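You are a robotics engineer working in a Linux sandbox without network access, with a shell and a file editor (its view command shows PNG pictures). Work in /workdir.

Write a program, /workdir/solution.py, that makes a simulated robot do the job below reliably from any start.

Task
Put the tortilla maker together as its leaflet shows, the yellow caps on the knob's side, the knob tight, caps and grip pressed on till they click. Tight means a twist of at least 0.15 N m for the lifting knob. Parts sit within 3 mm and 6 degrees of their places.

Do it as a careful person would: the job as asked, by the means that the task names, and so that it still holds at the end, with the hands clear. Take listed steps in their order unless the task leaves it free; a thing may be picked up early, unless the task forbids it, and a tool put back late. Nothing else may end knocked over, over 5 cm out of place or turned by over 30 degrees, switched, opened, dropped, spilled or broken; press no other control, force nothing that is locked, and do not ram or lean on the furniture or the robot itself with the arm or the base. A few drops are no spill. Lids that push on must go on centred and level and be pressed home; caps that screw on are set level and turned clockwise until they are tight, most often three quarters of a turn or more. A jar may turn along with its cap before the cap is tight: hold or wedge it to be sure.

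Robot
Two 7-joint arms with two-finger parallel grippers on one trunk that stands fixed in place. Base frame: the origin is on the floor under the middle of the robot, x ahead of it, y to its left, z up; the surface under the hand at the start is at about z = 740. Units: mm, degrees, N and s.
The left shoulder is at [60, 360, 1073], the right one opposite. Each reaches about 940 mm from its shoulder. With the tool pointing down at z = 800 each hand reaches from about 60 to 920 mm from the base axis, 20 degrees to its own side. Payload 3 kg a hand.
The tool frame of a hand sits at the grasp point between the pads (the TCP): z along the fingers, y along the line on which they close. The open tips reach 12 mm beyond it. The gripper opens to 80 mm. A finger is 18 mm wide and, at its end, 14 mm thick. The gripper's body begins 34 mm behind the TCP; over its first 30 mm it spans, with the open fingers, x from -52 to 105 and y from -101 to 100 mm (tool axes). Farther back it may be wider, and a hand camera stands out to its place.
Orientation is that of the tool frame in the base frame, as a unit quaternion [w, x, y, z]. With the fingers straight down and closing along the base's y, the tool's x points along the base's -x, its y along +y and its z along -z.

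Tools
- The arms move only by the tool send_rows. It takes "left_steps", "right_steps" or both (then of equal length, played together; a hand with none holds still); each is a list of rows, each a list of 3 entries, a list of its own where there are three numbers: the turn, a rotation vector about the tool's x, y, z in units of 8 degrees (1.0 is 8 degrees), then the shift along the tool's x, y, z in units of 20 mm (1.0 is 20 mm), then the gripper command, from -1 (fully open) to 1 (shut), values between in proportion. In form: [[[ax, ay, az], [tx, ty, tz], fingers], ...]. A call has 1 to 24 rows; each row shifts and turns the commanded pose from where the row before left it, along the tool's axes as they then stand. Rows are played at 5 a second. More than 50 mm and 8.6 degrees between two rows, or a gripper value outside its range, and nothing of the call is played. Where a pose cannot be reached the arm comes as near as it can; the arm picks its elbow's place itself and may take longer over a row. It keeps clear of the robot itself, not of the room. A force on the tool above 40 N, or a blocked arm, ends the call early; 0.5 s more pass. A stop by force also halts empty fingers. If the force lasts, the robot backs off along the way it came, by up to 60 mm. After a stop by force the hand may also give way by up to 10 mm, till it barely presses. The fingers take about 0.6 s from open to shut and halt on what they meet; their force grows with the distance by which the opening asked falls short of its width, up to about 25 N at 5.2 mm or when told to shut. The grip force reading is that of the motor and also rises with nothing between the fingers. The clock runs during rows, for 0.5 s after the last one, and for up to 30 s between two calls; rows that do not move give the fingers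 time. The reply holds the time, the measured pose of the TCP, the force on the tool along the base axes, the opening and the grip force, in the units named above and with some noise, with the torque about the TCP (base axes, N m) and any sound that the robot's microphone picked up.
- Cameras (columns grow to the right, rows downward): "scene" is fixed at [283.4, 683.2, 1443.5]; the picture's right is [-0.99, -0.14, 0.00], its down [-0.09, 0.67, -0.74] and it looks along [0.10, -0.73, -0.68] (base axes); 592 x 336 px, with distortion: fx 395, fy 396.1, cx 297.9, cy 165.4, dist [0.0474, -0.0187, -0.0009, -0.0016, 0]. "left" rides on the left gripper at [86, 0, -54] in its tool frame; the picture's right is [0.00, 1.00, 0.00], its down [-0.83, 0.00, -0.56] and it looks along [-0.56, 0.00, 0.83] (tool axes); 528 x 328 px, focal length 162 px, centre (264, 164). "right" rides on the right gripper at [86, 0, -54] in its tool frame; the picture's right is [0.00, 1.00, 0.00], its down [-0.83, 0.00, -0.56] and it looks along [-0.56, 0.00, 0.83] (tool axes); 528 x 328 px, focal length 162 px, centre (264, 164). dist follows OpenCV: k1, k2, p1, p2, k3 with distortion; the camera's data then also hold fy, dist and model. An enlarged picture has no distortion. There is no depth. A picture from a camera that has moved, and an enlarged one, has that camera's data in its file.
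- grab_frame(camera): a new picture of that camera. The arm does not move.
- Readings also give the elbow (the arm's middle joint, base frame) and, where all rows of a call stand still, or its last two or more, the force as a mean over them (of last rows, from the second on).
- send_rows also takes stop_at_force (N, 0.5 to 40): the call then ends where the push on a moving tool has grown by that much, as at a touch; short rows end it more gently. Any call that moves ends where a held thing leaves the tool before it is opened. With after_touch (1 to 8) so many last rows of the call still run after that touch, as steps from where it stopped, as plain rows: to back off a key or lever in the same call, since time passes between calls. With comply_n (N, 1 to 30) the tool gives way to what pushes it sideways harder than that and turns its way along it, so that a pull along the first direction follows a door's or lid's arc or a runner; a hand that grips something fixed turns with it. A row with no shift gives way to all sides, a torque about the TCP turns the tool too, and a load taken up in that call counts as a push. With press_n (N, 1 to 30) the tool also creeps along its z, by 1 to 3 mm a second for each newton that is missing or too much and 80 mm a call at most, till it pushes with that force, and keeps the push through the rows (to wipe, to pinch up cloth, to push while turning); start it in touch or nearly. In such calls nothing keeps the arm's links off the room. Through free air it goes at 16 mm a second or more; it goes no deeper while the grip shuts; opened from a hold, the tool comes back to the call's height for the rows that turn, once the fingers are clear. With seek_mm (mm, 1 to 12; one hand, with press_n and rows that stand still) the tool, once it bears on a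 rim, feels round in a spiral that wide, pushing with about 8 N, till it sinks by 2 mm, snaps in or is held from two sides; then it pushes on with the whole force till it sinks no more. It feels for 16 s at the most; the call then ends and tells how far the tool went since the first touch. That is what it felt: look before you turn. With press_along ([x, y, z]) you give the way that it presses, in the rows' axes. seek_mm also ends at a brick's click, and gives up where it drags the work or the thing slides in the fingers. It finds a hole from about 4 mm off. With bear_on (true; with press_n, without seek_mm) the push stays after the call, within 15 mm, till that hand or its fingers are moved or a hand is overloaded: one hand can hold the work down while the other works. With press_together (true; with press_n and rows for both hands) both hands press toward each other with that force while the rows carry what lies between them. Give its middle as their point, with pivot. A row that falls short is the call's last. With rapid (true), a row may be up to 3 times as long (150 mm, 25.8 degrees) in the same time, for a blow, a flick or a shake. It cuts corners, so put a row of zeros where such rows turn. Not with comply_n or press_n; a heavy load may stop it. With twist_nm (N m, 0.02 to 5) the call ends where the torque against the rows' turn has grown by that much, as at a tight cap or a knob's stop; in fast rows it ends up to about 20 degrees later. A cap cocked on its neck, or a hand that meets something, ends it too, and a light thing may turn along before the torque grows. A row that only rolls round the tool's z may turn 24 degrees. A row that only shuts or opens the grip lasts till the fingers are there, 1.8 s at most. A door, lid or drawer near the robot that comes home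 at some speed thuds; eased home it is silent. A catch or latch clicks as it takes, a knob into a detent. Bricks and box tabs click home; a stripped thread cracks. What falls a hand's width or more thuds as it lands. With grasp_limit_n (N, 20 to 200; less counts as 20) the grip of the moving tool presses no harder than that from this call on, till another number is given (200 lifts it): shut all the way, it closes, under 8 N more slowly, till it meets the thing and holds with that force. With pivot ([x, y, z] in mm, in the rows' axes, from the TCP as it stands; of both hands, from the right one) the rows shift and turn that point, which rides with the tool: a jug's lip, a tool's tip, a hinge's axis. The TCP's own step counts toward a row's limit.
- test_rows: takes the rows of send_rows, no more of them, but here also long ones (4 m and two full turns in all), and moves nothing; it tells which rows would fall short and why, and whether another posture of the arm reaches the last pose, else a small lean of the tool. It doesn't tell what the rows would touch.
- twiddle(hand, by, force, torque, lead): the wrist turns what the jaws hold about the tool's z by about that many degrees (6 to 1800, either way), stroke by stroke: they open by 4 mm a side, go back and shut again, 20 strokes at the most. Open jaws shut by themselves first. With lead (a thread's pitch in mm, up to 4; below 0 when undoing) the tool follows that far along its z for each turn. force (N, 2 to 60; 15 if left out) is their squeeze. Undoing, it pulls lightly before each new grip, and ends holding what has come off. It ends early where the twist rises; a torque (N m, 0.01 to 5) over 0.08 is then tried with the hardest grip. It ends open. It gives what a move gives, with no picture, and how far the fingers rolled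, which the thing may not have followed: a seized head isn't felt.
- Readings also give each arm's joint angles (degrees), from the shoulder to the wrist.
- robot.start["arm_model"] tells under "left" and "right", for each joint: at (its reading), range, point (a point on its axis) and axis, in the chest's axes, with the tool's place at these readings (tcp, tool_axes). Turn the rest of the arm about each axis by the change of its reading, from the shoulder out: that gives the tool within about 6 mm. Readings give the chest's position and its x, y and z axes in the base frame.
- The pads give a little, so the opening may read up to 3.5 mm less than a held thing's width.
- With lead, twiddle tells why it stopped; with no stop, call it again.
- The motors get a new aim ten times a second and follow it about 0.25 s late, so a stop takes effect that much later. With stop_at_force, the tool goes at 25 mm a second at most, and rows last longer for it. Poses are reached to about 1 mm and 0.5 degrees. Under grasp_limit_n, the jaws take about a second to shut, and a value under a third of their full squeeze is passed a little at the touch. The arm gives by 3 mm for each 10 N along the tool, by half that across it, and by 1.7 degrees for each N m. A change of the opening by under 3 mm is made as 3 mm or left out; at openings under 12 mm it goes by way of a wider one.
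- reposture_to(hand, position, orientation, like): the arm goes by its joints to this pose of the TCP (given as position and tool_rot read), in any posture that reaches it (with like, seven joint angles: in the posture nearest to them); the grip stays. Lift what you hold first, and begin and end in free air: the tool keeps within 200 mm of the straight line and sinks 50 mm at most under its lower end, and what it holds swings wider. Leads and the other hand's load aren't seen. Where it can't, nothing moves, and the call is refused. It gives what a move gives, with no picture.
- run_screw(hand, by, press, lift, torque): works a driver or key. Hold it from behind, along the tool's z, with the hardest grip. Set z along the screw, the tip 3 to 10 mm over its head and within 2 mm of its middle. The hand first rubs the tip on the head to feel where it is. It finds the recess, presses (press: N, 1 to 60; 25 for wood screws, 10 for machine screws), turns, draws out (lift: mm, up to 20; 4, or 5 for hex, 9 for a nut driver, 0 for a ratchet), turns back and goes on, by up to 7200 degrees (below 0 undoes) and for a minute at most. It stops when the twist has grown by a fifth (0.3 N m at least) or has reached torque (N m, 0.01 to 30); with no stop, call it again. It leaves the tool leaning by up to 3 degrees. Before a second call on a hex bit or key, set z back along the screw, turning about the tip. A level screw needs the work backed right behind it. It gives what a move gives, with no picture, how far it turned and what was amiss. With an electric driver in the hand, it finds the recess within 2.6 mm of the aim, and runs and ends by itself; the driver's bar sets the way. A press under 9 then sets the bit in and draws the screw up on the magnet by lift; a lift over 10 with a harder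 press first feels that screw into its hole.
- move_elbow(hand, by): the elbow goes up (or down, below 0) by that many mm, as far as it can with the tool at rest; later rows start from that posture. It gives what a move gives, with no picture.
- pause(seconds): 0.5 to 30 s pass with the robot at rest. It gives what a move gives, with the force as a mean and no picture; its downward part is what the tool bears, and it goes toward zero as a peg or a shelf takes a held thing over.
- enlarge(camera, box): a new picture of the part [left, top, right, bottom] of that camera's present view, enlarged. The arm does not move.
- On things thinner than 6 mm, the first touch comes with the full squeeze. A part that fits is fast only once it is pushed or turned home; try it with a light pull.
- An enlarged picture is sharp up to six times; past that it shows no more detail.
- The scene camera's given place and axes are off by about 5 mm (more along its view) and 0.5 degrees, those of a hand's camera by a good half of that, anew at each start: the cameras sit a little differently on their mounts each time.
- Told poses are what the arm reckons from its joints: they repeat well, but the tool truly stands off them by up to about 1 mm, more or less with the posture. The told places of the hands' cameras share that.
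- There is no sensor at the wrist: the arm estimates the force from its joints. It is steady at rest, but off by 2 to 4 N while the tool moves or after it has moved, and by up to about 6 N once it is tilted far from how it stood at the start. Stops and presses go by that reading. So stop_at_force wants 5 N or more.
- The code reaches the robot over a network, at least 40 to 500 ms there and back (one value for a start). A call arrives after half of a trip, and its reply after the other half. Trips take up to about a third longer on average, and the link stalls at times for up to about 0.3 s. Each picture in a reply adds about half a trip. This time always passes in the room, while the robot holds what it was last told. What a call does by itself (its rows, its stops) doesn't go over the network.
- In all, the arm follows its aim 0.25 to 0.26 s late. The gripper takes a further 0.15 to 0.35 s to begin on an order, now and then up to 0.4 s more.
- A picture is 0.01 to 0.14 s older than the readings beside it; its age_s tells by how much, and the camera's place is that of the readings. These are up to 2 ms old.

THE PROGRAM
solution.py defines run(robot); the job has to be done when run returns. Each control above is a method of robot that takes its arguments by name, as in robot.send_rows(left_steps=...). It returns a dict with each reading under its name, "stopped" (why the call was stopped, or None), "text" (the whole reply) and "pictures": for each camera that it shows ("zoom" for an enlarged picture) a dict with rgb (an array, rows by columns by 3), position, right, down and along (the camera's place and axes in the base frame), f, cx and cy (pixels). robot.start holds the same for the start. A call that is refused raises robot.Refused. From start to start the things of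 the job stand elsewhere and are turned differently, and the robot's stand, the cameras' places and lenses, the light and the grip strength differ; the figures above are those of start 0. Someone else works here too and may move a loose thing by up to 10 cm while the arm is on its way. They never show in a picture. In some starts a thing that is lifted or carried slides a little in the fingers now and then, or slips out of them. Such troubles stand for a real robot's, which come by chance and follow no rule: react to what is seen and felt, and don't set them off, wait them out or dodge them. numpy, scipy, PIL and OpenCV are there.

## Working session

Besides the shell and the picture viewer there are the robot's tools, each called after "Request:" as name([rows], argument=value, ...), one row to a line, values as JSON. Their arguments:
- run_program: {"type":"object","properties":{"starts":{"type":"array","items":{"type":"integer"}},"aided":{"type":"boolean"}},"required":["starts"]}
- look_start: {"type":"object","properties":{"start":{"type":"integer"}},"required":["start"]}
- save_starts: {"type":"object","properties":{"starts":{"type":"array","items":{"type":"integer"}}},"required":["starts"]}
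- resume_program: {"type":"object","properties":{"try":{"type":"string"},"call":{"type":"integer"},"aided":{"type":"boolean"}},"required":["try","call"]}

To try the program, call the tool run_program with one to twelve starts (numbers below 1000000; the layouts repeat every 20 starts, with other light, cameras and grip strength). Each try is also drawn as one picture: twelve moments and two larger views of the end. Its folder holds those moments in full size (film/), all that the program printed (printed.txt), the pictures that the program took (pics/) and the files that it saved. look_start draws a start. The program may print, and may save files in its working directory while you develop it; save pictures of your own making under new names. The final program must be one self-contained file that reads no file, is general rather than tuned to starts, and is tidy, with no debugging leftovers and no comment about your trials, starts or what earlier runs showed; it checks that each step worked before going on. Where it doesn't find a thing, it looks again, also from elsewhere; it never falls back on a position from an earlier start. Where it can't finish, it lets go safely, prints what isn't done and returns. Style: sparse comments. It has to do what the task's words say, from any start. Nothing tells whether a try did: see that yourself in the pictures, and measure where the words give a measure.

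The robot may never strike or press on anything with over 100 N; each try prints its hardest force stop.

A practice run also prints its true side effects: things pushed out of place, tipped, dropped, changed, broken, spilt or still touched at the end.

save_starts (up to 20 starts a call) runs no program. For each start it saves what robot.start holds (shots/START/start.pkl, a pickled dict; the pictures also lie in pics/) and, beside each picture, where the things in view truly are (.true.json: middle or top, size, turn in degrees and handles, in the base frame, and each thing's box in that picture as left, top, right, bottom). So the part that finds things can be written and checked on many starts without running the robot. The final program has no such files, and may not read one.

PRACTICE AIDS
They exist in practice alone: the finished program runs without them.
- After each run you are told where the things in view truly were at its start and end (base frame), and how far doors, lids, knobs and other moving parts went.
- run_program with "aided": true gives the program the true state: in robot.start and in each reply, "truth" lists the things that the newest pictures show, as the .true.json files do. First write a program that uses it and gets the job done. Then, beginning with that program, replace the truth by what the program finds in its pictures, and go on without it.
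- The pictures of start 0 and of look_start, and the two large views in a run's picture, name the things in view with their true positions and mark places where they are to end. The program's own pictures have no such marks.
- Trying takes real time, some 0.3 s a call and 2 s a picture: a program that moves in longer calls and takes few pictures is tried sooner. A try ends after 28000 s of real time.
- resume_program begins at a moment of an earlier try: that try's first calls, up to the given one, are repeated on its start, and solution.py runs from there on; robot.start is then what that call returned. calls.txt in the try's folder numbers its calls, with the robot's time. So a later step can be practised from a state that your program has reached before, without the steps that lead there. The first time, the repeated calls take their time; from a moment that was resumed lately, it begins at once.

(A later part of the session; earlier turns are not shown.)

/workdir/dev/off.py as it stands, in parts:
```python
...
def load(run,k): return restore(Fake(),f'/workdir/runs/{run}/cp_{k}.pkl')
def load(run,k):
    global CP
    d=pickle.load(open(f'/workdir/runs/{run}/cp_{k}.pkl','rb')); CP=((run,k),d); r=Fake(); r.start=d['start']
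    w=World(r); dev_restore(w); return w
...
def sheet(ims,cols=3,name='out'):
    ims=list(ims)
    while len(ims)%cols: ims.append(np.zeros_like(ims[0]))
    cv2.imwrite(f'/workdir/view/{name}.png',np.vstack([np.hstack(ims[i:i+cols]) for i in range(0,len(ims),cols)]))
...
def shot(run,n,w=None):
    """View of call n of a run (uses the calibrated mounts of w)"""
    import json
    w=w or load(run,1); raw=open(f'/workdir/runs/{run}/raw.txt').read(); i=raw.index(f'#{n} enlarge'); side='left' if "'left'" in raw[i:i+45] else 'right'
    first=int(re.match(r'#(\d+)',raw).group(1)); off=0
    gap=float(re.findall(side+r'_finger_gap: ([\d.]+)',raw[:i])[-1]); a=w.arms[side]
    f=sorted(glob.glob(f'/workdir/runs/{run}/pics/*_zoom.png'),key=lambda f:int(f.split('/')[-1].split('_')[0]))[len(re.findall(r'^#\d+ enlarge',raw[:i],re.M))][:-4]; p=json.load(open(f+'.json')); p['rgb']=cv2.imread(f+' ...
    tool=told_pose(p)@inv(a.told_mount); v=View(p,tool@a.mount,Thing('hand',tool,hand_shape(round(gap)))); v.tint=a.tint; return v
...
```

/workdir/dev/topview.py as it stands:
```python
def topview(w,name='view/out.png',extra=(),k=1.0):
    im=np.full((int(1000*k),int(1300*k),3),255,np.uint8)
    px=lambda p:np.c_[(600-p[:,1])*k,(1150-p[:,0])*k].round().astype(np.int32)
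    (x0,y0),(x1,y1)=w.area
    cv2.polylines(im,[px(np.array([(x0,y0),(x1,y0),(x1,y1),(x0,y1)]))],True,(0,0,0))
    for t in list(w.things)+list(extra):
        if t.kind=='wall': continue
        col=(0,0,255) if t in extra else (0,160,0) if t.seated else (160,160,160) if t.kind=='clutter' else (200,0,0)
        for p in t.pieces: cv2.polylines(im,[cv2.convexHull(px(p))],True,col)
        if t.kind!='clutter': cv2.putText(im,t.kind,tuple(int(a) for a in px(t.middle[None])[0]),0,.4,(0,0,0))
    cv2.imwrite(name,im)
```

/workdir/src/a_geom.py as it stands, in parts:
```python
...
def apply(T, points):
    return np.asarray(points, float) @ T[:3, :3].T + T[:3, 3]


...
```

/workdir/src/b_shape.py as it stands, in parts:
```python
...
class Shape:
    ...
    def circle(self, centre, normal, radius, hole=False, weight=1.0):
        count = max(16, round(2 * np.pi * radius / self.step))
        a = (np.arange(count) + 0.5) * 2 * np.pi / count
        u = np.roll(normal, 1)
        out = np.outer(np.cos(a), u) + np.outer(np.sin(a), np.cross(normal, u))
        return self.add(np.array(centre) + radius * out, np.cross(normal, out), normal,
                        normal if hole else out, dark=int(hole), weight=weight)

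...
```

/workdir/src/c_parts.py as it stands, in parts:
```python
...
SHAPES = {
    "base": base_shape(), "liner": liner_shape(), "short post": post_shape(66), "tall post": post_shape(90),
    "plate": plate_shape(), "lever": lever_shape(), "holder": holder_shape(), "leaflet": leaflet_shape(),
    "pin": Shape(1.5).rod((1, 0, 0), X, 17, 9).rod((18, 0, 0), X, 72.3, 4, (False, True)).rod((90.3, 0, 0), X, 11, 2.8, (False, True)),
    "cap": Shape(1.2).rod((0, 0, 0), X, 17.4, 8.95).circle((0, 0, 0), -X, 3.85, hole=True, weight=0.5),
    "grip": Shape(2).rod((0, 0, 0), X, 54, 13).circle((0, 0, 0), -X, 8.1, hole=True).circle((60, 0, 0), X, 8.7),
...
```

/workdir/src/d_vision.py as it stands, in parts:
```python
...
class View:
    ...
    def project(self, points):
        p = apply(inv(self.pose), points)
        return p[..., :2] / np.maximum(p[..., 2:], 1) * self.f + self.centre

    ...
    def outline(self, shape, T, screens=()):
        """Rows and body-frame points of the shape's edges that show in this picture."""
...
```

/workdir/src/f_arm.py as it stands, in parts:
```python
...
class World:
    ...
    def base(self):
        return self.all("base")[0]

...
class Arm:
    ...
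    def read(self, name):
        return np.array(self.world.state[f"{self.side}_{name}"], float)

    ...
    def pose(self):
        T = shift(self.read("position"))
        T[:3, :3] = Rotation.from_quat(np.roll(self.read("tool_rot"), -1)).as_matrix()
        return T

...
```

Request:
run_program(starts=[243,245,248,249])

```text
start 243: the program ran to its end; ended at 1125 s after 888 calls; force stops 0; side effects: none; picture: runs/059_start243/film.png
truly, at the start (base frame, mm): tortilla maker base middle [429.0, -115.0, 752.0], turned -95.0 degrees; press liner middle [553.0, -341.0, 751.0], turned 90.0 degrees; short press post middle [324.0, 47.0, 777.0], turned 178.0 degrees; short press post middle [289.0, 115.0, 773.0], turned 21.0 degrees; tall press post middle [270.0, 198.0, 785.0], turned 125.0 degrees; tall press post middle [485.0, 291.0, 785.0], turned 91.0 degrees; pressing plate middle [503.0, 116.0, 762.0], turned -89.0 degrees; press lever middle [514.0, 230.0, 751.0], turned -90.0 degrees; hinge pin middle [337.0, -296.0, 755.0], turned 1.0 degrees; hinge pin middle [377.0, -296.0, 755.0], turned 1.0 degrees; lifting knob middle [273.0, -441.0, 754.0], turned 70.0 degrees; pin cap middle [336.0, -387.0, 755.0], turned 0.0 degrees; pin cap middle [376.0, -386.0, 755.0], turned 0.0 degrees; lever grip middle [418.0, -334.0, 759.0], turned 0.0 degrees; pin rest middle [379.0, -334.0, 747.0], turned -90.0 degrees; tortilla maker leaflet middle [763.0, -129.0, 873.0], turned -96.0 degrees
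truly, at the end (base frame, mm): tortilla maker base middle [429.0, -115.0, 752.0], turned -95.0 degrees; press liner middle [427.0, -129.0, 771.0], turned -95.0 degrees; short press post middle [529.0, -151.0, 781.0], turned -95.0 degrees; short press post middle [533.0, -99.0, 781.0], turned 85.0 degrees; tall press post middle [325.0, -132.0, 794.0], turned 85.0 degrees; tall press post middle [330.0, -81.0, 794.0], turned 85.0 degrees; pressing plate middle [444.0, -117.0, 786.0], turned -95.0 degrees; press lever middle [448.0, -117.0, 820.0], turned -95.0 degrees; hinge pin middle [329.0, -104.0, 820.0], turned -6.0 degrees; hinge pin middle [531.0, -122.0, 796.0], turned 175.0 degrees; lifting knob middle [373.0, -166.0, 798.0], turned -65.0 degrees; pin cap middle [325.0, -152.0, 820.0], turned 176.0 degrees; pin cap middle [527.0, -171.0, 796.0], turned 175.0 degrees; lever grip middle [587.0, -129.0, 820.0], turned 85.0 degrees; red tape gun middle [455.0, 467.0, 769.0], turned 5.0 degrees

start 245: the program ran to its end; ended at 1758 s after 1422 calls; force stops 0; side effects: none; picture: runs/059_start245/film.png
truly, at the start (base frame, mm): tortilla maker base middle [727.0, -55.0, 752.0], turned 90.0 degrees; press liner middle [755.0, -258.0, 751.0], turned 153.0 degrees; short press post middle [602.0, 132.0, 755.0], turned -98.0 degrees; short press post middle [484.0, -81.0, 773.0], turned -72.0 degrees; tall press post middle [537.0, -81.0, 785.0], turned -28.0 degrees; tall press post middle [621.0, 284.0, 785.0], turned 9.0 degrees; pressing plate middle [744.0, 137.0, 762.0], turned -87.0 degrees; press lever middle [796.0, 298.0, 751.0], turned -83.0 degrees; hinge pin middle [492.0, -253.0, 755.0], turned 12.0 degrees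; hinge pin middle [531.0, -245.0, 755.0], turned 12.0 degrees; lifting knob middle [668.0, -405.0, 754.0], turned 125.0 degrees; pin cap middle [509.0, -342.0, 755.0], turned 12.0 degrees; pin cap middle [548.0, -333.0, 755.0], turned 12.0 degrees; lever grip middle [579.0, -274.0, 759.0], turned 12.0 degrees; post holder middle [523.0, 129.0, 750.0], turned -104.0 degrees; pin rest middle [541.0, -282.0, 747.0], turned -78.0 degrees
truly, at the end (base frame, mm): tortilla maker base middle [635.0, -60.0, 752.0], turned 89.0 degrees; press liner middle [636.0, -46.0, 771.0], turned 89.0 degrees; short press post middle [531.0, -84.0, 781.0], turned 89.0 degrees; short press post middle [532.0, -32.0, 781.0], turned -91.0 degrees; tall press post middle [737.0, -88.0, 793.0], turned 89.0 degrees; tall press post middle [738.0, -36.0, 793.0], turned -91.0 degrees; pressing plate middle [619.0, -60.0, 786.0], turned 89.0 degrees; press lever middle [619.0, -60.0, 820.0], turned 89.0 degrees; hinge pin middle [532.0, -62.0, 796.0], turned -1.0 degrees; hinge pin middle [737.0, -65.0, 820.0], turned -1.0 degrees; lifting knob middle [686.0, -6.0, 798.0], turned 11.0 degrees; pin cap middle [532.0, -13.0, 796.0], turned 179.0 degrees; pin cap middle [738.0, -16.0, 820.0], turned 179.0 degrees; lever grip middle [479.0, -58.0, 820.0], turned -91.0 degrees
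Setback with the lever's pin: the pin does not go through.
791 the pin does not go through
Setback with the lever's pin: the pin has slid too far in the fingers.
903 the pin has slid too far in the fingers
Setback with the lever's pin: the pin slipped out of the fingers.
984 the pin slipped out of the fingers
Setback with the grip: a place is out of the left arm's reach.
1278 a place is out of the left arm's reach

start 248: the program ran to its end; ended at 1455 s after 1356 calls; force stops 1, the hardest at 40 N; side effects: none; picture: runs/059_start248/film.png
truly, at the start (base frame, mm): tortilla maker base middle [746.0, -76.0, 752.0], turned -89.0 degrees; press liner middle [813.0, -342.0, 751.0], turned -90.0 degrees; short press post middle [560.0, -176.0, 773.0], turned 171.0 degrees; short press post middle [822.0, 328.0, 773.0], turned -142.0 degrees; tall press post middle [596.0, 301.0, 785.0], turned -58.0 degrees; tall press post middle [684.0, 141.0, 758.0], turned 3.0 degrees; pressing plate middle [832.0, 118.0, 762.0], turned -87.0 degrees; press lever middle [851.0, 273.0, 751.0], turned -91.0 degrees; hinge pin middle [624.0, -313.0, 755.0], turned 1.0 degrees; hinge pin middle [664.0, -312.0, 755.0], turned 1.0 degrees; lifting knob middle [922.0, -359.0, 754.0], turned 117.0 degrees; pin cap middle [624.0, -403.0, 755.0], turned 1.0 degrees; pin cap middle [664.0, -403.0, 755.0], turned 1.0 degrees; lever grip middle [705.0, -350.0, 759.0], turned 1.0 degrees; post holder middle [612.0, 134.0, 750.0], turned -98.0 degrees; pin rest middle [666.0, -351.0, 747.0], turned -89.0 degrees
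truly, at the end (base frame, mm): tortilla maker base middle [655.0, -82.0, 752.0], turned -91.0 degrees; press liner middle [655.0, -95.0, 771.0], turned -90.0 degrees; short press post middle [758.0, -109.0, 781.0], turned -90.0 degrees; short press post middle [758.0, -57.0, 781.0], turned 89.0 degrees; tall press post middle [553.0, -55.0, 793.0], turned 89.0 degrees; tall press post middle [552.0, -107.0, 793.0], turned -91.0 degrees; pressing plate middle [670.0, -82.0, 786.0], turned -91.0 degrees; press lever middle [670.0, -82.0, 820.0], turned -90.0 degrees; hinge pin middle [552.0, -78.0, 820.0], turned -1.0 degrees; hinge pin middle [758.0, -80.0, 796.0], turned -1.0 degrees; lifting knob middle [604.0, -137.0, 798.0], turned -164.0 degrees; pin cap middle [757.0, -129.0, 796.0], turned -1.0 degrees; pin cap middle [552.0, -127.0, 820.0], turned -1.0 degrees; lever grip middle [810.0, -83.0, 820.0], turned 90.0 degrees
Setback with the liner: the liner does not go down into its place.
138 the liner does not go down into its place
Setback with the liner: the liner does not go down into its place.
249 the liner does not go down into its place
Setback with the liner: the liner does not go down into its place.
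359 the liner does not go down into its place
Setback with the liner: the right hand is caught (stopped in row 2 (right hand): the force on the tool passed its limit at 40 N (the readings are from after the stop); the commanded pose is now the measured one).
370 the right hand is caught (stopped in row 2 (right hand): the
Setback with the liner: the liner does not go down into its place.
473 the liner does not go down into its place

start 249: the program ran to its end; ended at 1099 s after 936 calls; force stops 1, the hardest at 40 N; side effects: none; picture: runs/059_start249/film.png
truly, at the start (base frame, mm): tortilla maker base middle [751.0, -105.0, 752.0], turned -90.0 degrees; press liner middle [786.0, -290.0, 751.0], turned -175.0 degrees; short press post middle [534.0, -165.0, 773.0], turned -10.0 degrees; short press post middle [590.0, -132.0, 773.0], turned 142.0 degrees; tall press post middle [528.0, 38.0, 785.0], turned 155.0 degrees; tall press post middle [647.0, 328.0, 785.0], turned -77.0 degrees; pressing plate middle [764.0, 117.0, 762.0], turned -93.0 degrees; press lever middle [751.0, 235.0, 751.0], turned -89.0 degrees; hinge pin middle [539.0, -319.0, 755.0], turned 13.0 degrees; hinge pin middle [578.0, -310.0, 755.0], turned 13.0 degrees; lifting knob middle [833.0, -429.0, 754.0], turned 74.0 degrees; pin cap middle [558.0, -407.0, 755.0], turned 12.0 degrees; pin cap middle [597.0, -399.0, 755.0], turned 12.0 degrees; lever grip middle [627.0, -339.0, 759.0], turned 13.0 degrees; post holder middle [580.0, 97.0, 750.0], turned -90.0 degrees; pin rest middle [588.0, -347.0, 747.0], turned -78.0 degrees
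truly, at the end (base frame, mm): tortilla maker base middle [635.0, -109.0, 752.0], turned -91.0 degrees; press liner middle [636.0, -123.0, 771.0], turned -91.0 degrees; short press post middle [739.0, -85.0, 781.0], turned -91.0 degrees; short press post middle [738.0, -137.0, 781.0], turned -91.0 degrees; tall press post middle [533.0, -81.0, 793.0], turned -91.0 degrees; tall press post middle [532.0, -134.0, 793.0], turned -91.0 degrees; pressing plate middle [651.0, -110.0, 786.0], turned -91.0 degrees; press lever middle [652.0, -109.0, 820.0], turned -91.0 degrees; hinge pin middle [738.0, -108.0, 796.0], turned -2.0 degrees; hinge pin middle [533.0, -104.0, 820.0], turned -1.0 degrees; lifting knob middle [584.0, -163.0, 798.0], turned -57.0 degrees; pin cap middle [532.0, -153.0, 820.0], turned -1.0 degrees; pin cap middle [738.0, -157.0, 797.0], turned -2.0 degrees; lever grip middle [791.0, -111.0, 820.0], turned 89.0 degrees
Setback with the lever: something has been moved.
566 something has been moved
```

```bash
cd /workdir; sed -n '/CHECKPOINT 16/,$p' runs/059_start243/log.txt | cut -c1-170; echo; sed -n '/CHECKPOINT 1$/,/f138/p' runs/059_start248/log.txt | grep -v "^ " | cut -c1-190
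```

```text
[821 1029s r1535] CHECKPOINT 16
[821 1029s r1541] take grip right [ 419.08 -330.71  758.5 ] 6.97 [-180.    0.    0.]
[826 1040s r1549] inspect grip [(0.91, 137), (0.74, 144)] [ 0.39 -0.93  0.  ] 0.14
[828 1043s r1551] advance [  0.   0. -25.] moved [  1.   -0.1 -24.1] left 0.90 [0.3 0.3 0.3] False
[829 1044s r1553] closed 25.10 29.3 [0.3 0.3 0.4]
[839 1062s r1582] advance [12.95 -1.19 -0.  ] moved [13.3 -1.7  0.1] left -0.40 [-0.1  1.  -1.3] False
[843 1063s r1587] anchor [1.02 1.17 0.  ]
[843 1063s r1587] align grip daim [-7.38 -0.35  0.36] 0.57 hold [-31.13  -0.1    7.87] base [ 429.53 -115.43  739.34] [ -0.    -0.   -95.17]
[848 1066s r1594] anchor [ 0.83 -0.39  0.  ]
[848 1066s r1594] align grip daim [-0.45  0.76 -0.04] 0.28 hold [-31.06  -0.07   7.91] base [ 429.11 -114.89  739.34] [ -0.    -0.   -95.19]
[851 1073s r1614] advance [-24.4    2.24   0.  ] moved [-23.    1.2   0.3] left 1.49 [ 3.8  1.9 -1.4] False
[851 1073s r1614] squeeze [3.61 2.  ] 0.00 [ 3.8  1.9 -1.4]
[852 1074s r1618] squeeze [8.83 7.52] 0.39 [ 9.   1.4 -2.4]
[853 1075s r1622] squeeze [13.23 11.83] 0.24 [13.4  1.3 -2.4]
[854 1076s r1626] squeeze [16.99 15.84] 0.54 [17.2  1.5 -2. ]
[855 1077s r1631]   > send_rows heard: snap
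[855 1077s r1631] squeeze [19.23 18.24] 1.77 [19.4  1.  -1.5]
[866 1092s r1659] CHECKPOINT 17
[870 1100s r1668] true_up lever 0.81 [ 1.24 -0.17  0.  ] [ 1.65 -0.17  0.  ]
[870 1100s r1668] take lever right [ 444.35 -118.26  819.34] 2.84 [127.28 127.28  -0.  ]
[874 1108s r1673] advance [ -0.   0. -25.] moved [ -0.1  -0.2 -25.3] left -0.30 [ 1.1  1.2 -0.6] False
[875 1109s r1676] closed 30.00 29.0 [1.2 0.9 0.2]
[885 1120s r1692] true_up lever 0.82 [ 0.18 -0.02  0.  ] [ 0.08 -0.02  0.  ]
[885 1120s r1692] CHECKPOINT 18

[90 85s r158] CHECKPOINT 1
[90 85s r159] take liner right [ 813.31 -341.96  750.35] 2.61 [-127.28  127.28    0.  ]
[95 121s r177] inspect liner [(0.95, 205)] [-0.21  0.13  0.  ] 0.30
[97 124s r179] advance [  0.   0. -25.] moved [ -0.2   0.2 -25.5] left -0.50 [-1.  -0.4  0.6] False
[98 124s r180] closed 6.80 25.6 [-1.1 -0.8  0.5]
[106 130s r188] align liner daim [ -0.71  -0.25 -15.65] 0.14 hold [ 0.69 94.61 16.98] base [746.1  -75.78 738.84] [  0.03  -0.02 -89.4 ]
[110 132s r191] align liner daim [ 0.77  0.24 -0.27] 0.28 hold [ 0.66 94.62 16.99] base [746.48 -75.46 738.75] [  0.02   0.11 -89.25]
[112 135s r194]   > send_rows stopped in row 6 (right hand): the force on the tool changed by as much as was asked;  now lies on the row's line, as far along as
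[112 135s r194] advance [-0.  -0.  -9.5] moved [ 0.  -0.1 -4.8] left 4.70 [-0.5 -0.8  1.7] True
[114 137s r197]   > send_rows stopped in row 3 (right hand): the force on the tool changed by as much as was asked;  now lies on the row's line, as far along as
[114 137s r197] advance [-0.  -0.  -4.7] moved [-0.1  0.   0. ] left 4.70 [-0.5 -0.9  2. ] True
[116 139s r200]   > send_rows stopped in row 3 (right hand): the force on the tool changed by as much as was asked;  now lies on the row's line, as far along as
[116 139s r200] advance [-0.  -0.  -4.7] moved [-0.2 -0.1  0. ] left 4.70 [-0.9 -0.8  2.4] True
[118 141s r203]   > send_rows stopped in row 3 (right hand): the force on the tool changed by as much as was asked;  now lies on the row's line, as far along as
[118 141s r203] advance [-0.  -0.  -4.7] moved [ 0.  -0.1  0. ] left 4.70 [-1.3 -0.5  2. ] True
[120 143s r206]   > send_rows stopped in row 3 (right hand): the force on the tool changed by as much as was asked;  now lies on the row's line, as far along as
[120 143s r206] advance [-0.  -0.  -4.7] moved [-0.1 -0.3  0. ] left 4.70 [-1.7 -0.7  1.4] True
[122 145s r209]   > send_rows stopped in row 3 (right hand): the force on the tool changed by as much as was asked;  now lies on the row's line, as far along as
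[122 145s r209] advance [-0.  -0.  -4.7] moved [-0.1 -0.1  0. ] left 4.70 [-1.6 -2.2  1.8] True
[124 147s r211]   > send_rows stopped in row 3 (right hand): the force on the tool changed by as much as was asked;  now lies on the row's line, as far along as
[124 147s r211] advance [-0.  -0.  -4.7] moved [ 0.  -0.5  0. ] left 4.70 [-2.  -1.9  1.6] True
[126 149s r214]   > send_rows stopped in row 3 (right hand): the force on the tool changed by as much as was asked;  now lies on the row's line, as far along as
[126 149s r214] advance [-0.  -0.  -4.7] moved [ 0.1 -0.5  0. ] left 4.70 [-1.7 -2.1  2.5] True
[128 151s r218]   > send_rows stopped in row 3 (right hand): the force on the tool changed by as much as was asked;  now lies on the row's line, as far along as
[128 151s r218] advance [-0.  -0.  -4.7] moved [-0.2 -0.1  0. ] left 4.70 [-2.2 -0.9  1.5] True
[130 153s r221]   > send_rows stopped in row 3 (right hand): the force on the tool changed by as much as was asked;  now lies on the row's line, as far along as
[130 153s r221] advance [-0.  -0.  -4.7] moved [-0.1 -0.1  0. ] left 4.70 [-1.6 -0.6  1.6] True
[132 156s r225]   > send_rows stopped in row 3 (right hand): the force on the tool changed by as much as was asked;  now lies on the row's line, as far along as
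[132 156s r225] advance [-0.  -0.  -4.7] moved [-0.1 -0.2  0. ] left 4.70 [-0.1 -1.2  1.5] True
[134 158s r228]   > send_rows stopped in row 3 (right hand): the force on the tool changed by as much as was asked;  now lies on the row's line, as far along as
[134 158s r228] advance [-0.  -0.  -4.7] moved [-0.1 -0.1  0. ] left 4.70 [-1.2 -1.2  1.4] True
[136 160s r231]   > send_rows stopped in row 3 (right hand): the force on the tool changed by as much as was asked;  now lies on the row's line, as far along as
[136 160s r231] advance [-0.  -0.  -4.7] moved [ 0.  -0.5  0. ] left 4.70 [-1.1 -1.4  0.6] True
[138 162s r234]   > send_rows stopped in row 3 (right hand): the force on the tool changed by as much as was asked;  now lies on the row's line, as far along as
[138 162s r234] advance [-0.  -0.  -4.7] moved [-0.2  0.   0. ] left 4.70 [-2.  -1.  -0.7] True
[138 162s r234] FAILED Failed('the liner does not go down into its place') 
[138 162s r234] CHECKPOINT f138
```

```bash
cd /workdir && sed -n '/CHECKPOINT 13/,/CHECKPOINT 14/p' runs/059_start245/log.txt | grep -v "^ " | grep -v "feed\|advance" | cut -c1-190; sed -n '/CHECKPOINT 13/,/f791/p' runs/059_start245/log.txt | grep feed | cut -c1-150 | sed -n '1,6p;20,22p'; grep -h mount runs/059_start24[35]/log.txt | cut -c1-220
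```

```text
[659 868s r1348] CHECKPOINT 13
[663 874s r1356] true_up lever 0.91 [ 0.69 -1.89  0.  ] [-0.87 -1.9   0.  ]
[663 874s r1356] take lever left [620.19 -61.42 818.56] 2.05 [127.28 127.28  -0.  ]
[667 881s r1362] closed 30.00 29.6 [-2.4  1.   3.5]
[676 889s r1375] true_up lever 0.89 [-0.95 -0.51  0.  ] [ 0.08 -0.51  0.  ]
[676 889s r1375] take lever left [618.88 -62.02 818.56] 2.05 [127.28 127.28  -0.  ]
[680 896s r1380] closed 30.00 30.4 [-3.2  0.6  1.9]
[692 907s r1399] true_up lever 0.90 [-1.04 -0.28  0.  ] [ 0.14 -0.29  0.  ]
[692 907s r1400] take pin right [ 531.07 -244.15  754.5 ] 11.63 [  -0. -170.   -0.]
[698 917s r1408] inspect pin [(0.81, 186)] [-0.57 -0.55  0.  ] 0.40
[701 922s r1411] closed 16.80 30.0 [-0.8  0.3 -0.2]
[704 924s r1414] blind 0.94 0.94 0.15
[711 934s r1433] blind 0.93 0.92 0.56
[711 934s r1433] anchor [-0.92  0.    0.  ]
[711 934s r1433] align pin daim [0.7  6.09 1.25] 0.05 hold [ 3.36 -0.02  7.98] base [634.3  -61.67 738.56] [ 0.    0.   88.06]
[716 937s r1437] blind 0.89 0.88 0.51
[716 937s r1438] anchor [-0.73 -0.01  0.  ]
[716 937s r1438] align pin daim [ 0.05 -0.09  0.01] 0.03 hold [ 3.4  -0.02  8.  ] base [634.35 -61.8  738.56] [ 0.    0.   88.05]
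[722 944s r1449]   > send_rows stopped in row 3 (right hand): the force on the tool changed by as much as was asked;  now lies on the row's line, as far along as
[726 947s r1459]   > send_rows stopped in row 5 (right hand): the force on the tool changed by as much as was asked;  now lies on the row's line, as far along as
[730 950s r1468]   > send_rows stopped in row 4 (right hand): the force on the tool changed by as much as was asked;  now lies on the row's line, as far along as
[734 953s r1478]   > send_rows stopped in row 5 (right hand): the force on the tool changed by as much as was asked;  now lies on the row's line, as far along as
[738 957s r1488]   > send_rows stopped in row 5 (right hand): the force on the tool changed by as much as was asked;  now lies on the row's line, as far along as
[742 960s r1498]   > send_rows stopped in row 4 (right hand): the force on the tool changed by as much as was asked;  now lies on the row's line, as far along as
[746 963s r1507]   > send_rows stopped in row 4 (right hand): the force on the tool changed by as much as was asked;  now lies on the row's line, as far along as
[750 966s r1516]   > send_rows stopped in row 5 (right hand): the force on the tool changed by as much as was asked;  now lies on the row's line, as far along as
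[754 969s r1525]   > send_rows stopped in row 4 (right hand): the force on the tool changed by as much as was asked;  now lies on the row's line, as far along as
[758 972s r1535]   > send_rows stopped in row 4 (right hand): the force on the tool changed by as much as was asked;  now lies on the row's line, as far along as
[762 975s r1544]   > send_rows stopped in row 5 (right hand): the force on the tool changed by as much as was asked;  now lies on the row's line, as far along as
[766 978s r1554]   > send_rows stopped in row 4 (right hand): the force on the tool changed by as much as was asked;  now lies on the row's line, as far along as
[770 982s r1563]   > send_rows stopped in row 5 (right hand): the force on the tool changed by as much as was asked;  now lies on the row's line, as far along as
[774 985s r1573]   > send_rows stopped in row 4 (right hand): the force on the tool changed by as much as was asked;  now lies on the row's line, as far along as
[778 988s r1583]   > send_rows stopped in row 5 (right hand): the force on the tool changed by as much as was asked;  now lies on the row's line, as far along as
[782 992s r1593]   > send_rows stopped in row 4 (right hand): the force on the tool changed by as much as was asked;  now lies on the row's line, as far along as
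[786 995s r1602]   > send_rows stopped in row 5 (right hand): the force on the tool changed by as much as was asked;  now lies on the row's line, as far along as
[790 998s r1612]   > send_rows stopped in row 5 (right hand): the force on the tool changed by as much as was asked;  now lies on the row's line, as far along as
[791 998s r1613] FAILED Failed('the pin does not go through') 
[791 998s r1613] CHECKPOINT f791
[798 1007s r1627] blind 0.82 0.83 0.51
[854 1058s r1674] follow_base 0.63 0.66 0.09
[858 1066s r1683] true_up lever 0.89 [ 3.11 -0.75  0.  ] [ 1.49 -0.76  0.  ]
[858 1066s r1683] take lever right [619.96 -58.01 818.56] 6.40 [-127.28  127.28    0.  ]
[863 1078s r1692] closed 30.00 29.7 [-1.2 -0.3  1.4]
[875 1090s r1710] true_up lever 0.93 [-0.43  0.11  0.  ] [0.45 0.11 0.  ]
[875 1090s r1711] take pin right [ 732.28 -266.75  746.51] 4.07 [  0. 180.   0.]
[882 1099s r1717] inspect pin [(0.67, 184)] [-0.93 -3.64 -1.13] 2.68
[885 1104s r1720] closed 16.80 30.4 [-0.8 -0.9  2.2]
[888 1106s r1723]    weak fit fit_0888_233_pin 0.63
[889 1106s r1725]    weak fit fit_0889_235_pin 0.53
[897 1114s r1737]    weak fit fit_0897_242_tall  0.63
[897 1114s r1737] anchor [ 0.55 -0.1   0.  ]
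[897 1114s r1737] align pin daim [-0.43  7.14 -1.38] 1.27 hold [-4.26  0.08 11.86] base [634.66 -61.43 738.56] [ 0.    0.   87.92]
[903 1118s r1743]    weak fit fit_0903_248_tall  0.55
[903 1118s r1743] anchor [ 0.23 -0.04  0.  ]
[903 1118s r1743] FAILED Failed('the pin has slid too far in the fingers') 
[903 1118s r1743] CHECKPOINT f903
[910 1127s r1753]    weak fit fit_0910_249_pin 0.57
[967 1178s r1799] follow_base 0.78 0.33 0.39
[971 1186s r1807] true_up lever 0.86 [-0.04  0.19  0.  ] [0.03 0.19 0.  ]
[971 1186s r1808] take pin right [ 732.72 -268.55  745.08] 4.77 [  0. 180.   0.]
[976 1195s r1815] inspect pin [(0.67, 183)] [-0.05 -0.25 -0.43] 0.87
[979 1200s r1818] closed 16.80 29.9 [-0.8 -0.9  1.9]
[982 1202s r1821]    weak fit fit_0982_260_pin 0.62
[983 1202s r1823]    weak fit fit_0983_261_pin 0.57
[983 1202s r1823]    weak fit fit_0983_262_pin 0.53
[983 1202s r1823]    weak fit fit_0983_263_pin 0.54
[984 1206s r1827]   > reposture_to stopped (right hand): the held thing left the tool;  is now the measured one
[984 1206s r1827] FAILED Failed('the pin slipped out of the fingers') 
[984 1206s r1827] CHECKPOINT f984
[1039 1252s r1869] follow_base 0.79 1.07 0.04
[1039 1252s r1870] found ['pin'] pin [ 734.24 -242.62  743.92] 0.77
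[1043 1260s r1879] true_up lever 0.91 [-0.11  0.15  0.  ] [-0.08  0.15  0.  ]
[1043 1260s r1880] take pin right [ 734.24 -242.62  743.92] 4.91 [  0. 180.   0.]
[1048 1269s r1887] inspect pin [(0.69, 184)] [-1.48  1.14 -0.67] 1.10
[1051 1274s r1891] closed 16.80 30.0 [-1.1  0.4  1.5]
[1060 1281s r1901] anchor [-0.38 -0.06  0.  ]
[1060 1281s r1901] align pin daim [ 0.76  8.46 -0.81] 0.26 hold [8.33 0.04 6.58] base [634.77 -60.83 738.56] [ 0.    0.   88.39]
[1065 1284s r1906] anchor [ 0.29 -0.02  0.  ]
[1065 1284s r1906] align pin daim [-0.1  -0.37 -0.1 ] 0.07 hold [ 8.31 -0.01  6.47] base [634.58 -61.27 738.56] [ 0.    0.   88.45]
[1079 1295s r1927] midway 0.29 [-1.13  0.02  0.79]
[1100 1313s r1979]   > send_rows stopped in row 4 (right hand): the force on the tool changed by as much as was asked;  now lies on the row's line, as far along as
[1104 1316s r1988]   > send_rows stopped in row 5 (right hand): the force on the tool changed by as much as was asked;  now lies on the row's line, as far along as
[1108 1319s r1998]   > send_rows stopped in row 5 (right hand): the force on the tool changed by as much as was asked;  now lies on the row's line, as far along as
[1112 1322s r2007]   > send_rows stopped in row 4 (right hand): the force on the tool changed by as much as was asked;  now lies on the row's line, as far along as
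[1116 1325s r2017]   > send_rows stopped in row 4 (right hand): the force on the tool changed by as much as was asked;  now lies on the row's line, as far along as
[1131 1336s r2042] check pin 0.93 [-1.56  0.19  0.67] [-0.04 -0.26  0.95]
[1131 1336s r2042] CHECKPOINT 14
[719 940s r1441] feed -87.00 0 head [-87.16  -0.07  -0.93] F [-1.81  0.14  0.3 ] False base [0.01 0.11 0.  ] 0.01
[721 942s r1444] feed -81.16 0 head [-81.39  -0.12   0.17] F [-2.33  0.82 -0.5 ] False base [ 0.14 -0.14  0.  ] 0.00
[723 944s r1450] feed -75.39 0 head [-79.64  -0.53   0.07] F [-3.26  1.79 -0.7 ] True base [-0.13  0.05  0.  ] 0.01
[725 945s r1454] feed -82.14 1 head [-81.69   0.77  -1.16] F [-1.26  1.76  2.2 ] False base [ 0.26 -0.05  0.  ] 0.01
[727 947s r1460] feed -73.64 1 head [-80.06   0.75  -0.86] F [-2.63  0.71  0.  ] True base [ 0.07 -0.08  0.  ] 0.03
[729 948s r1464] feed -82.14 2 head [-81.32   0.23  -0.02] F [-0.11  0.3  -2.3 ] False base [ 0.33 -0.21  0.  ] 0.15
[757 970s r1530] feed -82.01 9 head [-80.98   0.62  -0.66] F [0.2  0.11 0.2 ] False base [-0.33 -0.55  0.  ] 0.03
[759 972s r1536] feed -73.51 9 head [-80.43  -0.69  -0.86] F [-2.03  1.03  0.8 ] True base [0.27 0.54 0.  ] 0.00
[761 973s r1540] feed -82.01 10 head [-81.25  -0.45   0.57] F [1.17 0.84 0.8 ] False base [-0.23 -0.05  0.  ] 0.03
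[7 5s r5] mount left [ 0.94  0.22 -0.01  0.12 -0.4   0.15  0.    0.    0.    0.    0.    0.  ] 1.00 None []
[14 10s r10] mount right [-0.21 -0.72  0.47 -0.39  0.1   0.04  0.    0.    0.    0.    0.    0.  ] 0.98 None []
[81 72s r66] mount left [ 0.07  0.32 -0.12  0.18 -0.03  0.02 -0.7   1.07  0.   -0.    0.    0.09] 1.00 [ 429.   -115.42  739.5 ] [0.93, 0.94, 0.95, 0.94, 0.95, 0.92, 0.91, 0.91, 0.93]
[100 96s r86] mount right [-0.2   0.06 -0.03  0.03  0.08 -0.04 -0.37  0.49 -0.55  0.   -0.   -0.02] 0.98 [ 429.61 -115.15  738.95] [0.9, 0.91, 0.91, 0.9, 0.93, 0.92, 0.88, 0.82, 0.71, 0.59]
[7 5s r6] mount left [-0.71  0.48 -0.17  0.29  0.3  -0.19  0.    0.    0.    0.    0.    0.  ] 1.00 None []
[14 10s r11] mount right [ 0.56 -0.3   0.33 -0.2  -0.22  0.1   0.    0.    0.    0.    0.    0.  ] 1.00 None []
[77 74s r67] mount left [ 0.19 -0.03  0.01 -0.02 -0.08  0.04 -1.06  0.05 -1.06  0.    0.    0.08] 1.00 [727.35 -56.02 738.44] [0.98, 0.97, 0.98, 0.99, 0.98, 0.98, 0.89, 0.9]
[90 96s r84] mount right [ 0.29 -0.01 -0.   -0.01 -0.15  0.02 -1.34 -0.34 -0.62  0.    0.   -0.17] 1.00 [727.74 -56.31 738.88] [0.94, 0.81, 0.96, 0.85, 0.93, 0.98, 0.94, 0.81]
```

```bash
cd /workdir && sed -n '/^def draw/,/^def [a-c,e-z]/p' dev/devtools.py | head -20; sed -n '/f138/,/CHECKPOINT 2/p' runs/059_start248/log.txt | grep "take\|align\|check\|FAILED" | cut -c1-190; sed -n '/f473/,/CHECKPOINT 2/p' runs/059_start248/log.txt | grep advance | cut -c1-120; cat > /tmp/t6.py <<'E'
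exec(open('dev/off.py').read())
run='059_start248'; w=load(run,'f138'); a=w.arms['right']
ims=[]
for n in (109,110):
    v=shot(run,n,w); im=cv2.resize(v.rgb[:,:,::-1].copy(),None,fx=1.5,fy=1.5)
    for shape,T,c in ((SHAPES['base'],w.base.pose,(0,255,0)),(SHAPES['liner'],v.hand.pose@a.hold,(0,0,255))):
        rows,p=v.outline(shape,T)
        for u in v.project(apply(T,p)): cv2.circle(im,tuple(((u+.5)*1.5).astype(int)),1,c,-1)
    ims.append(im)
sheet(ims,2)
E
python3 /tmp/t6.py
```

```text
def draw(v,items,screens=(),k=1):
    im=cv2.resize(v.rgb[:,:,::-1],None,fx=k,fy=k).copy()
    for shape,T in items:
        t=v.trace(shape,T,0.9,screens)
        if not t: continue
        uv=(v.project(apply(T,t['points']))+0.5)*k-0.5
        ok=(np.abs(t['offset'])<np.maximum(0.6/t['size'],1))&(t['sure']>0.3)
        for p,o in zip(uv,ok): cv2.circle(im,tuple(int(round(a*16)) for a in p),16,(0,255,0) if o else (255,0,255),-1,cv2.LINE_AA,4)
    return im[::-1,::-1].copy()
def pack(views):
[201 215s r289] take liner right [ 826.3  -273.69  751.  ] 2.59 [-127.28  127.28    0.  ]
[217 232s r306] align liner daim [ -1.14   0.11 -14.81] 0.18 hold [ 0.42 94.35 16.42] base [746.2  -75.78 738.78] [  0.01  -0.04 -89.43]
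[221 234s r310] align liner daim [ 0.5   0.35 -0.14] 0.25 hold [ 0.4  94.31 16.46] base [746.38 -75.38 738.84] [  0.08   0.05 -89.26]
[249 265s r361] FAILED Failed('the liner does not go down into its place') 
[312 314s r414] take liner right [ 826.41 -273.99  751.45] 2.59 [-127.28  127.28    0.  ]
[327 330s r430] align liner daim [ -0.75   0.03 -14.89] 0.23 hold [ 0.19 94.58 17.02] base [746.47 -76.01 738.73] [  0.03  -0.05 -89.39]
[331 332s r433] align liner daim [ 0.18  0.2  -0.26] 0.32 hold [ 0.17 94.66 17.12] base [746.3  -75.66 738.63] [  0.03   0.06 -89.23]
[359 362s r480] FAILED Failed('the liner does not go down into its place') 
[370 373s r495] FAILED Failed('the right hand is caught (stopped in row 2 (right hand): the force on the tool passed its limit at 40 N (the readings are from after the stop) 
[425 412s r533] take liner right [ 826.59 -274.17  751.31] 2.59 [-127.28  127.28    0.  ]
[441 430s r553] align liner daim [ -1.17   0.01 -14.37] 0.26 hold [ 0.67 94.42 16.52] base [746.43 -75.88 738.92] [ -0.02  -0.03 -89.39]
[445 432s r556] align liner daim [ 0.38 -0.03 -0.13] 0.24 hold [ 0.72 94.35 16.46] base [746.43 -75.95 738.98] [  0.04  -0.02 -89.22]
[473 462s r609] FAILED Failed('the liner does not go down into its place') 
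[536 513s r667] take liner right [ 826.52 -274.05  750.67] 2.58 [-127.28  127.28    0.  ]
[551 529s r684] align liner daim [ -0.91   0.   -15.01] 0.20 hold [ 0.53 94.58 16.77] base [746.24 -75.91 738.61] [ -0.04  -0.05 -89.28]
[555 532s r687] align liner daim [ 0.07 -0.02 -0.08] 0.23 hold [ 0.52 94.61 16.83] base [746.18 -75.78 738.8 ] [  0.05   0.06 -89.2 ]
[572 548s r713] check liner 0.99 [-0.68 -0.61  0.22] [ 0.04 -0.09  0.22]
[482 473s r625] advance [-0.  -0.  -7.5] moved [ 0.5 -0.3 -6.2] left 1.30 [-0.9  0.8  4.6] False
[542 522s r674] advance [  0.   0. -25.] moved [  0.4  -0.1 -24.6] left 0.40 [-0.5  0.3  1.8] False
[557 534s r690] advance [-0.  -0.  -9.5] moved [ 0.2 -0.4 -4.4] left 5.10 [0.7 0.6 1.7] True
[559 536s r694] advance [-0.  -0.  -5.1] moved [-0.1  0.   0. ] left 5.10 [0.3 0.7 1.4] True
[561 538s r696] advance [-0.  -0.  -5.1] moved [ 0.  -0.1 -3.6] left 1.50 [ 0.  -0.7  3. ] False
```

View /workdir/view/out.png

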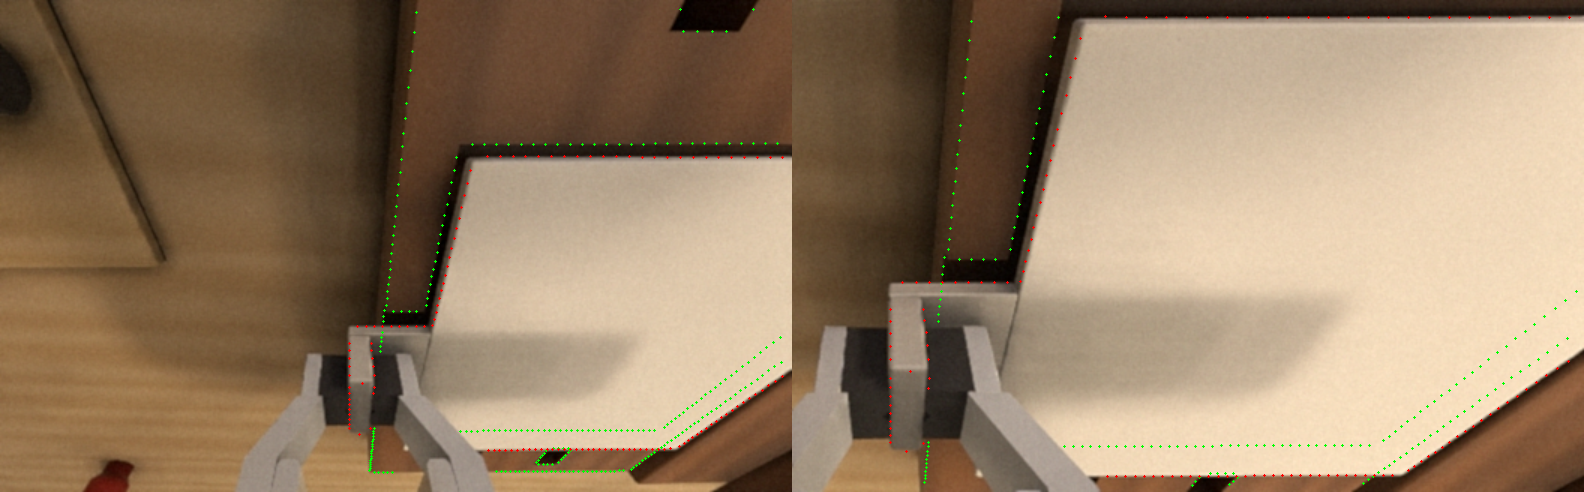

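```bash
cd /workdir && ls && wc -l src/* && cat build.sh && ls runs | tail -20
```

```text
build.sh
dev
pics
runs
shots
solution.py
src
start0
view
    97 src/a_geom.py
   134 src/b_shape.py
   148 src/c_parts.py
   188 src/d_vision.py
   278 src/e_find.py
    85 src/e_kin.py
   334 src/f_arm.py
   196 src/g_look.py
   171 src/h_plan.py
   286 src/i_skill.py
   483 src/j_steps.py
  2400 total
#!/bin/bash
cd /workdir
if [ "$1" = final ]; then cat src/*.py | grep -v '# DEV$' | sed -e :a -e '/^\n*$/{$d;N;ba' -e '}' > solution.py
else cat src/*.py dev/devtools.py "$@" > solution.py; fi
python3 -m py_compile solution.py && rm -rf __pycache__ && wc -l solution.py
055_start234
056_start233
057_start238
058_start240
058_start241
058_start242
058_start243
058_start244
058_start245
058_start246
058_start247
058_start248
058_start249
058_start250
058_start251
059_start243
059_start245
059_start248
059_start249
plan
```

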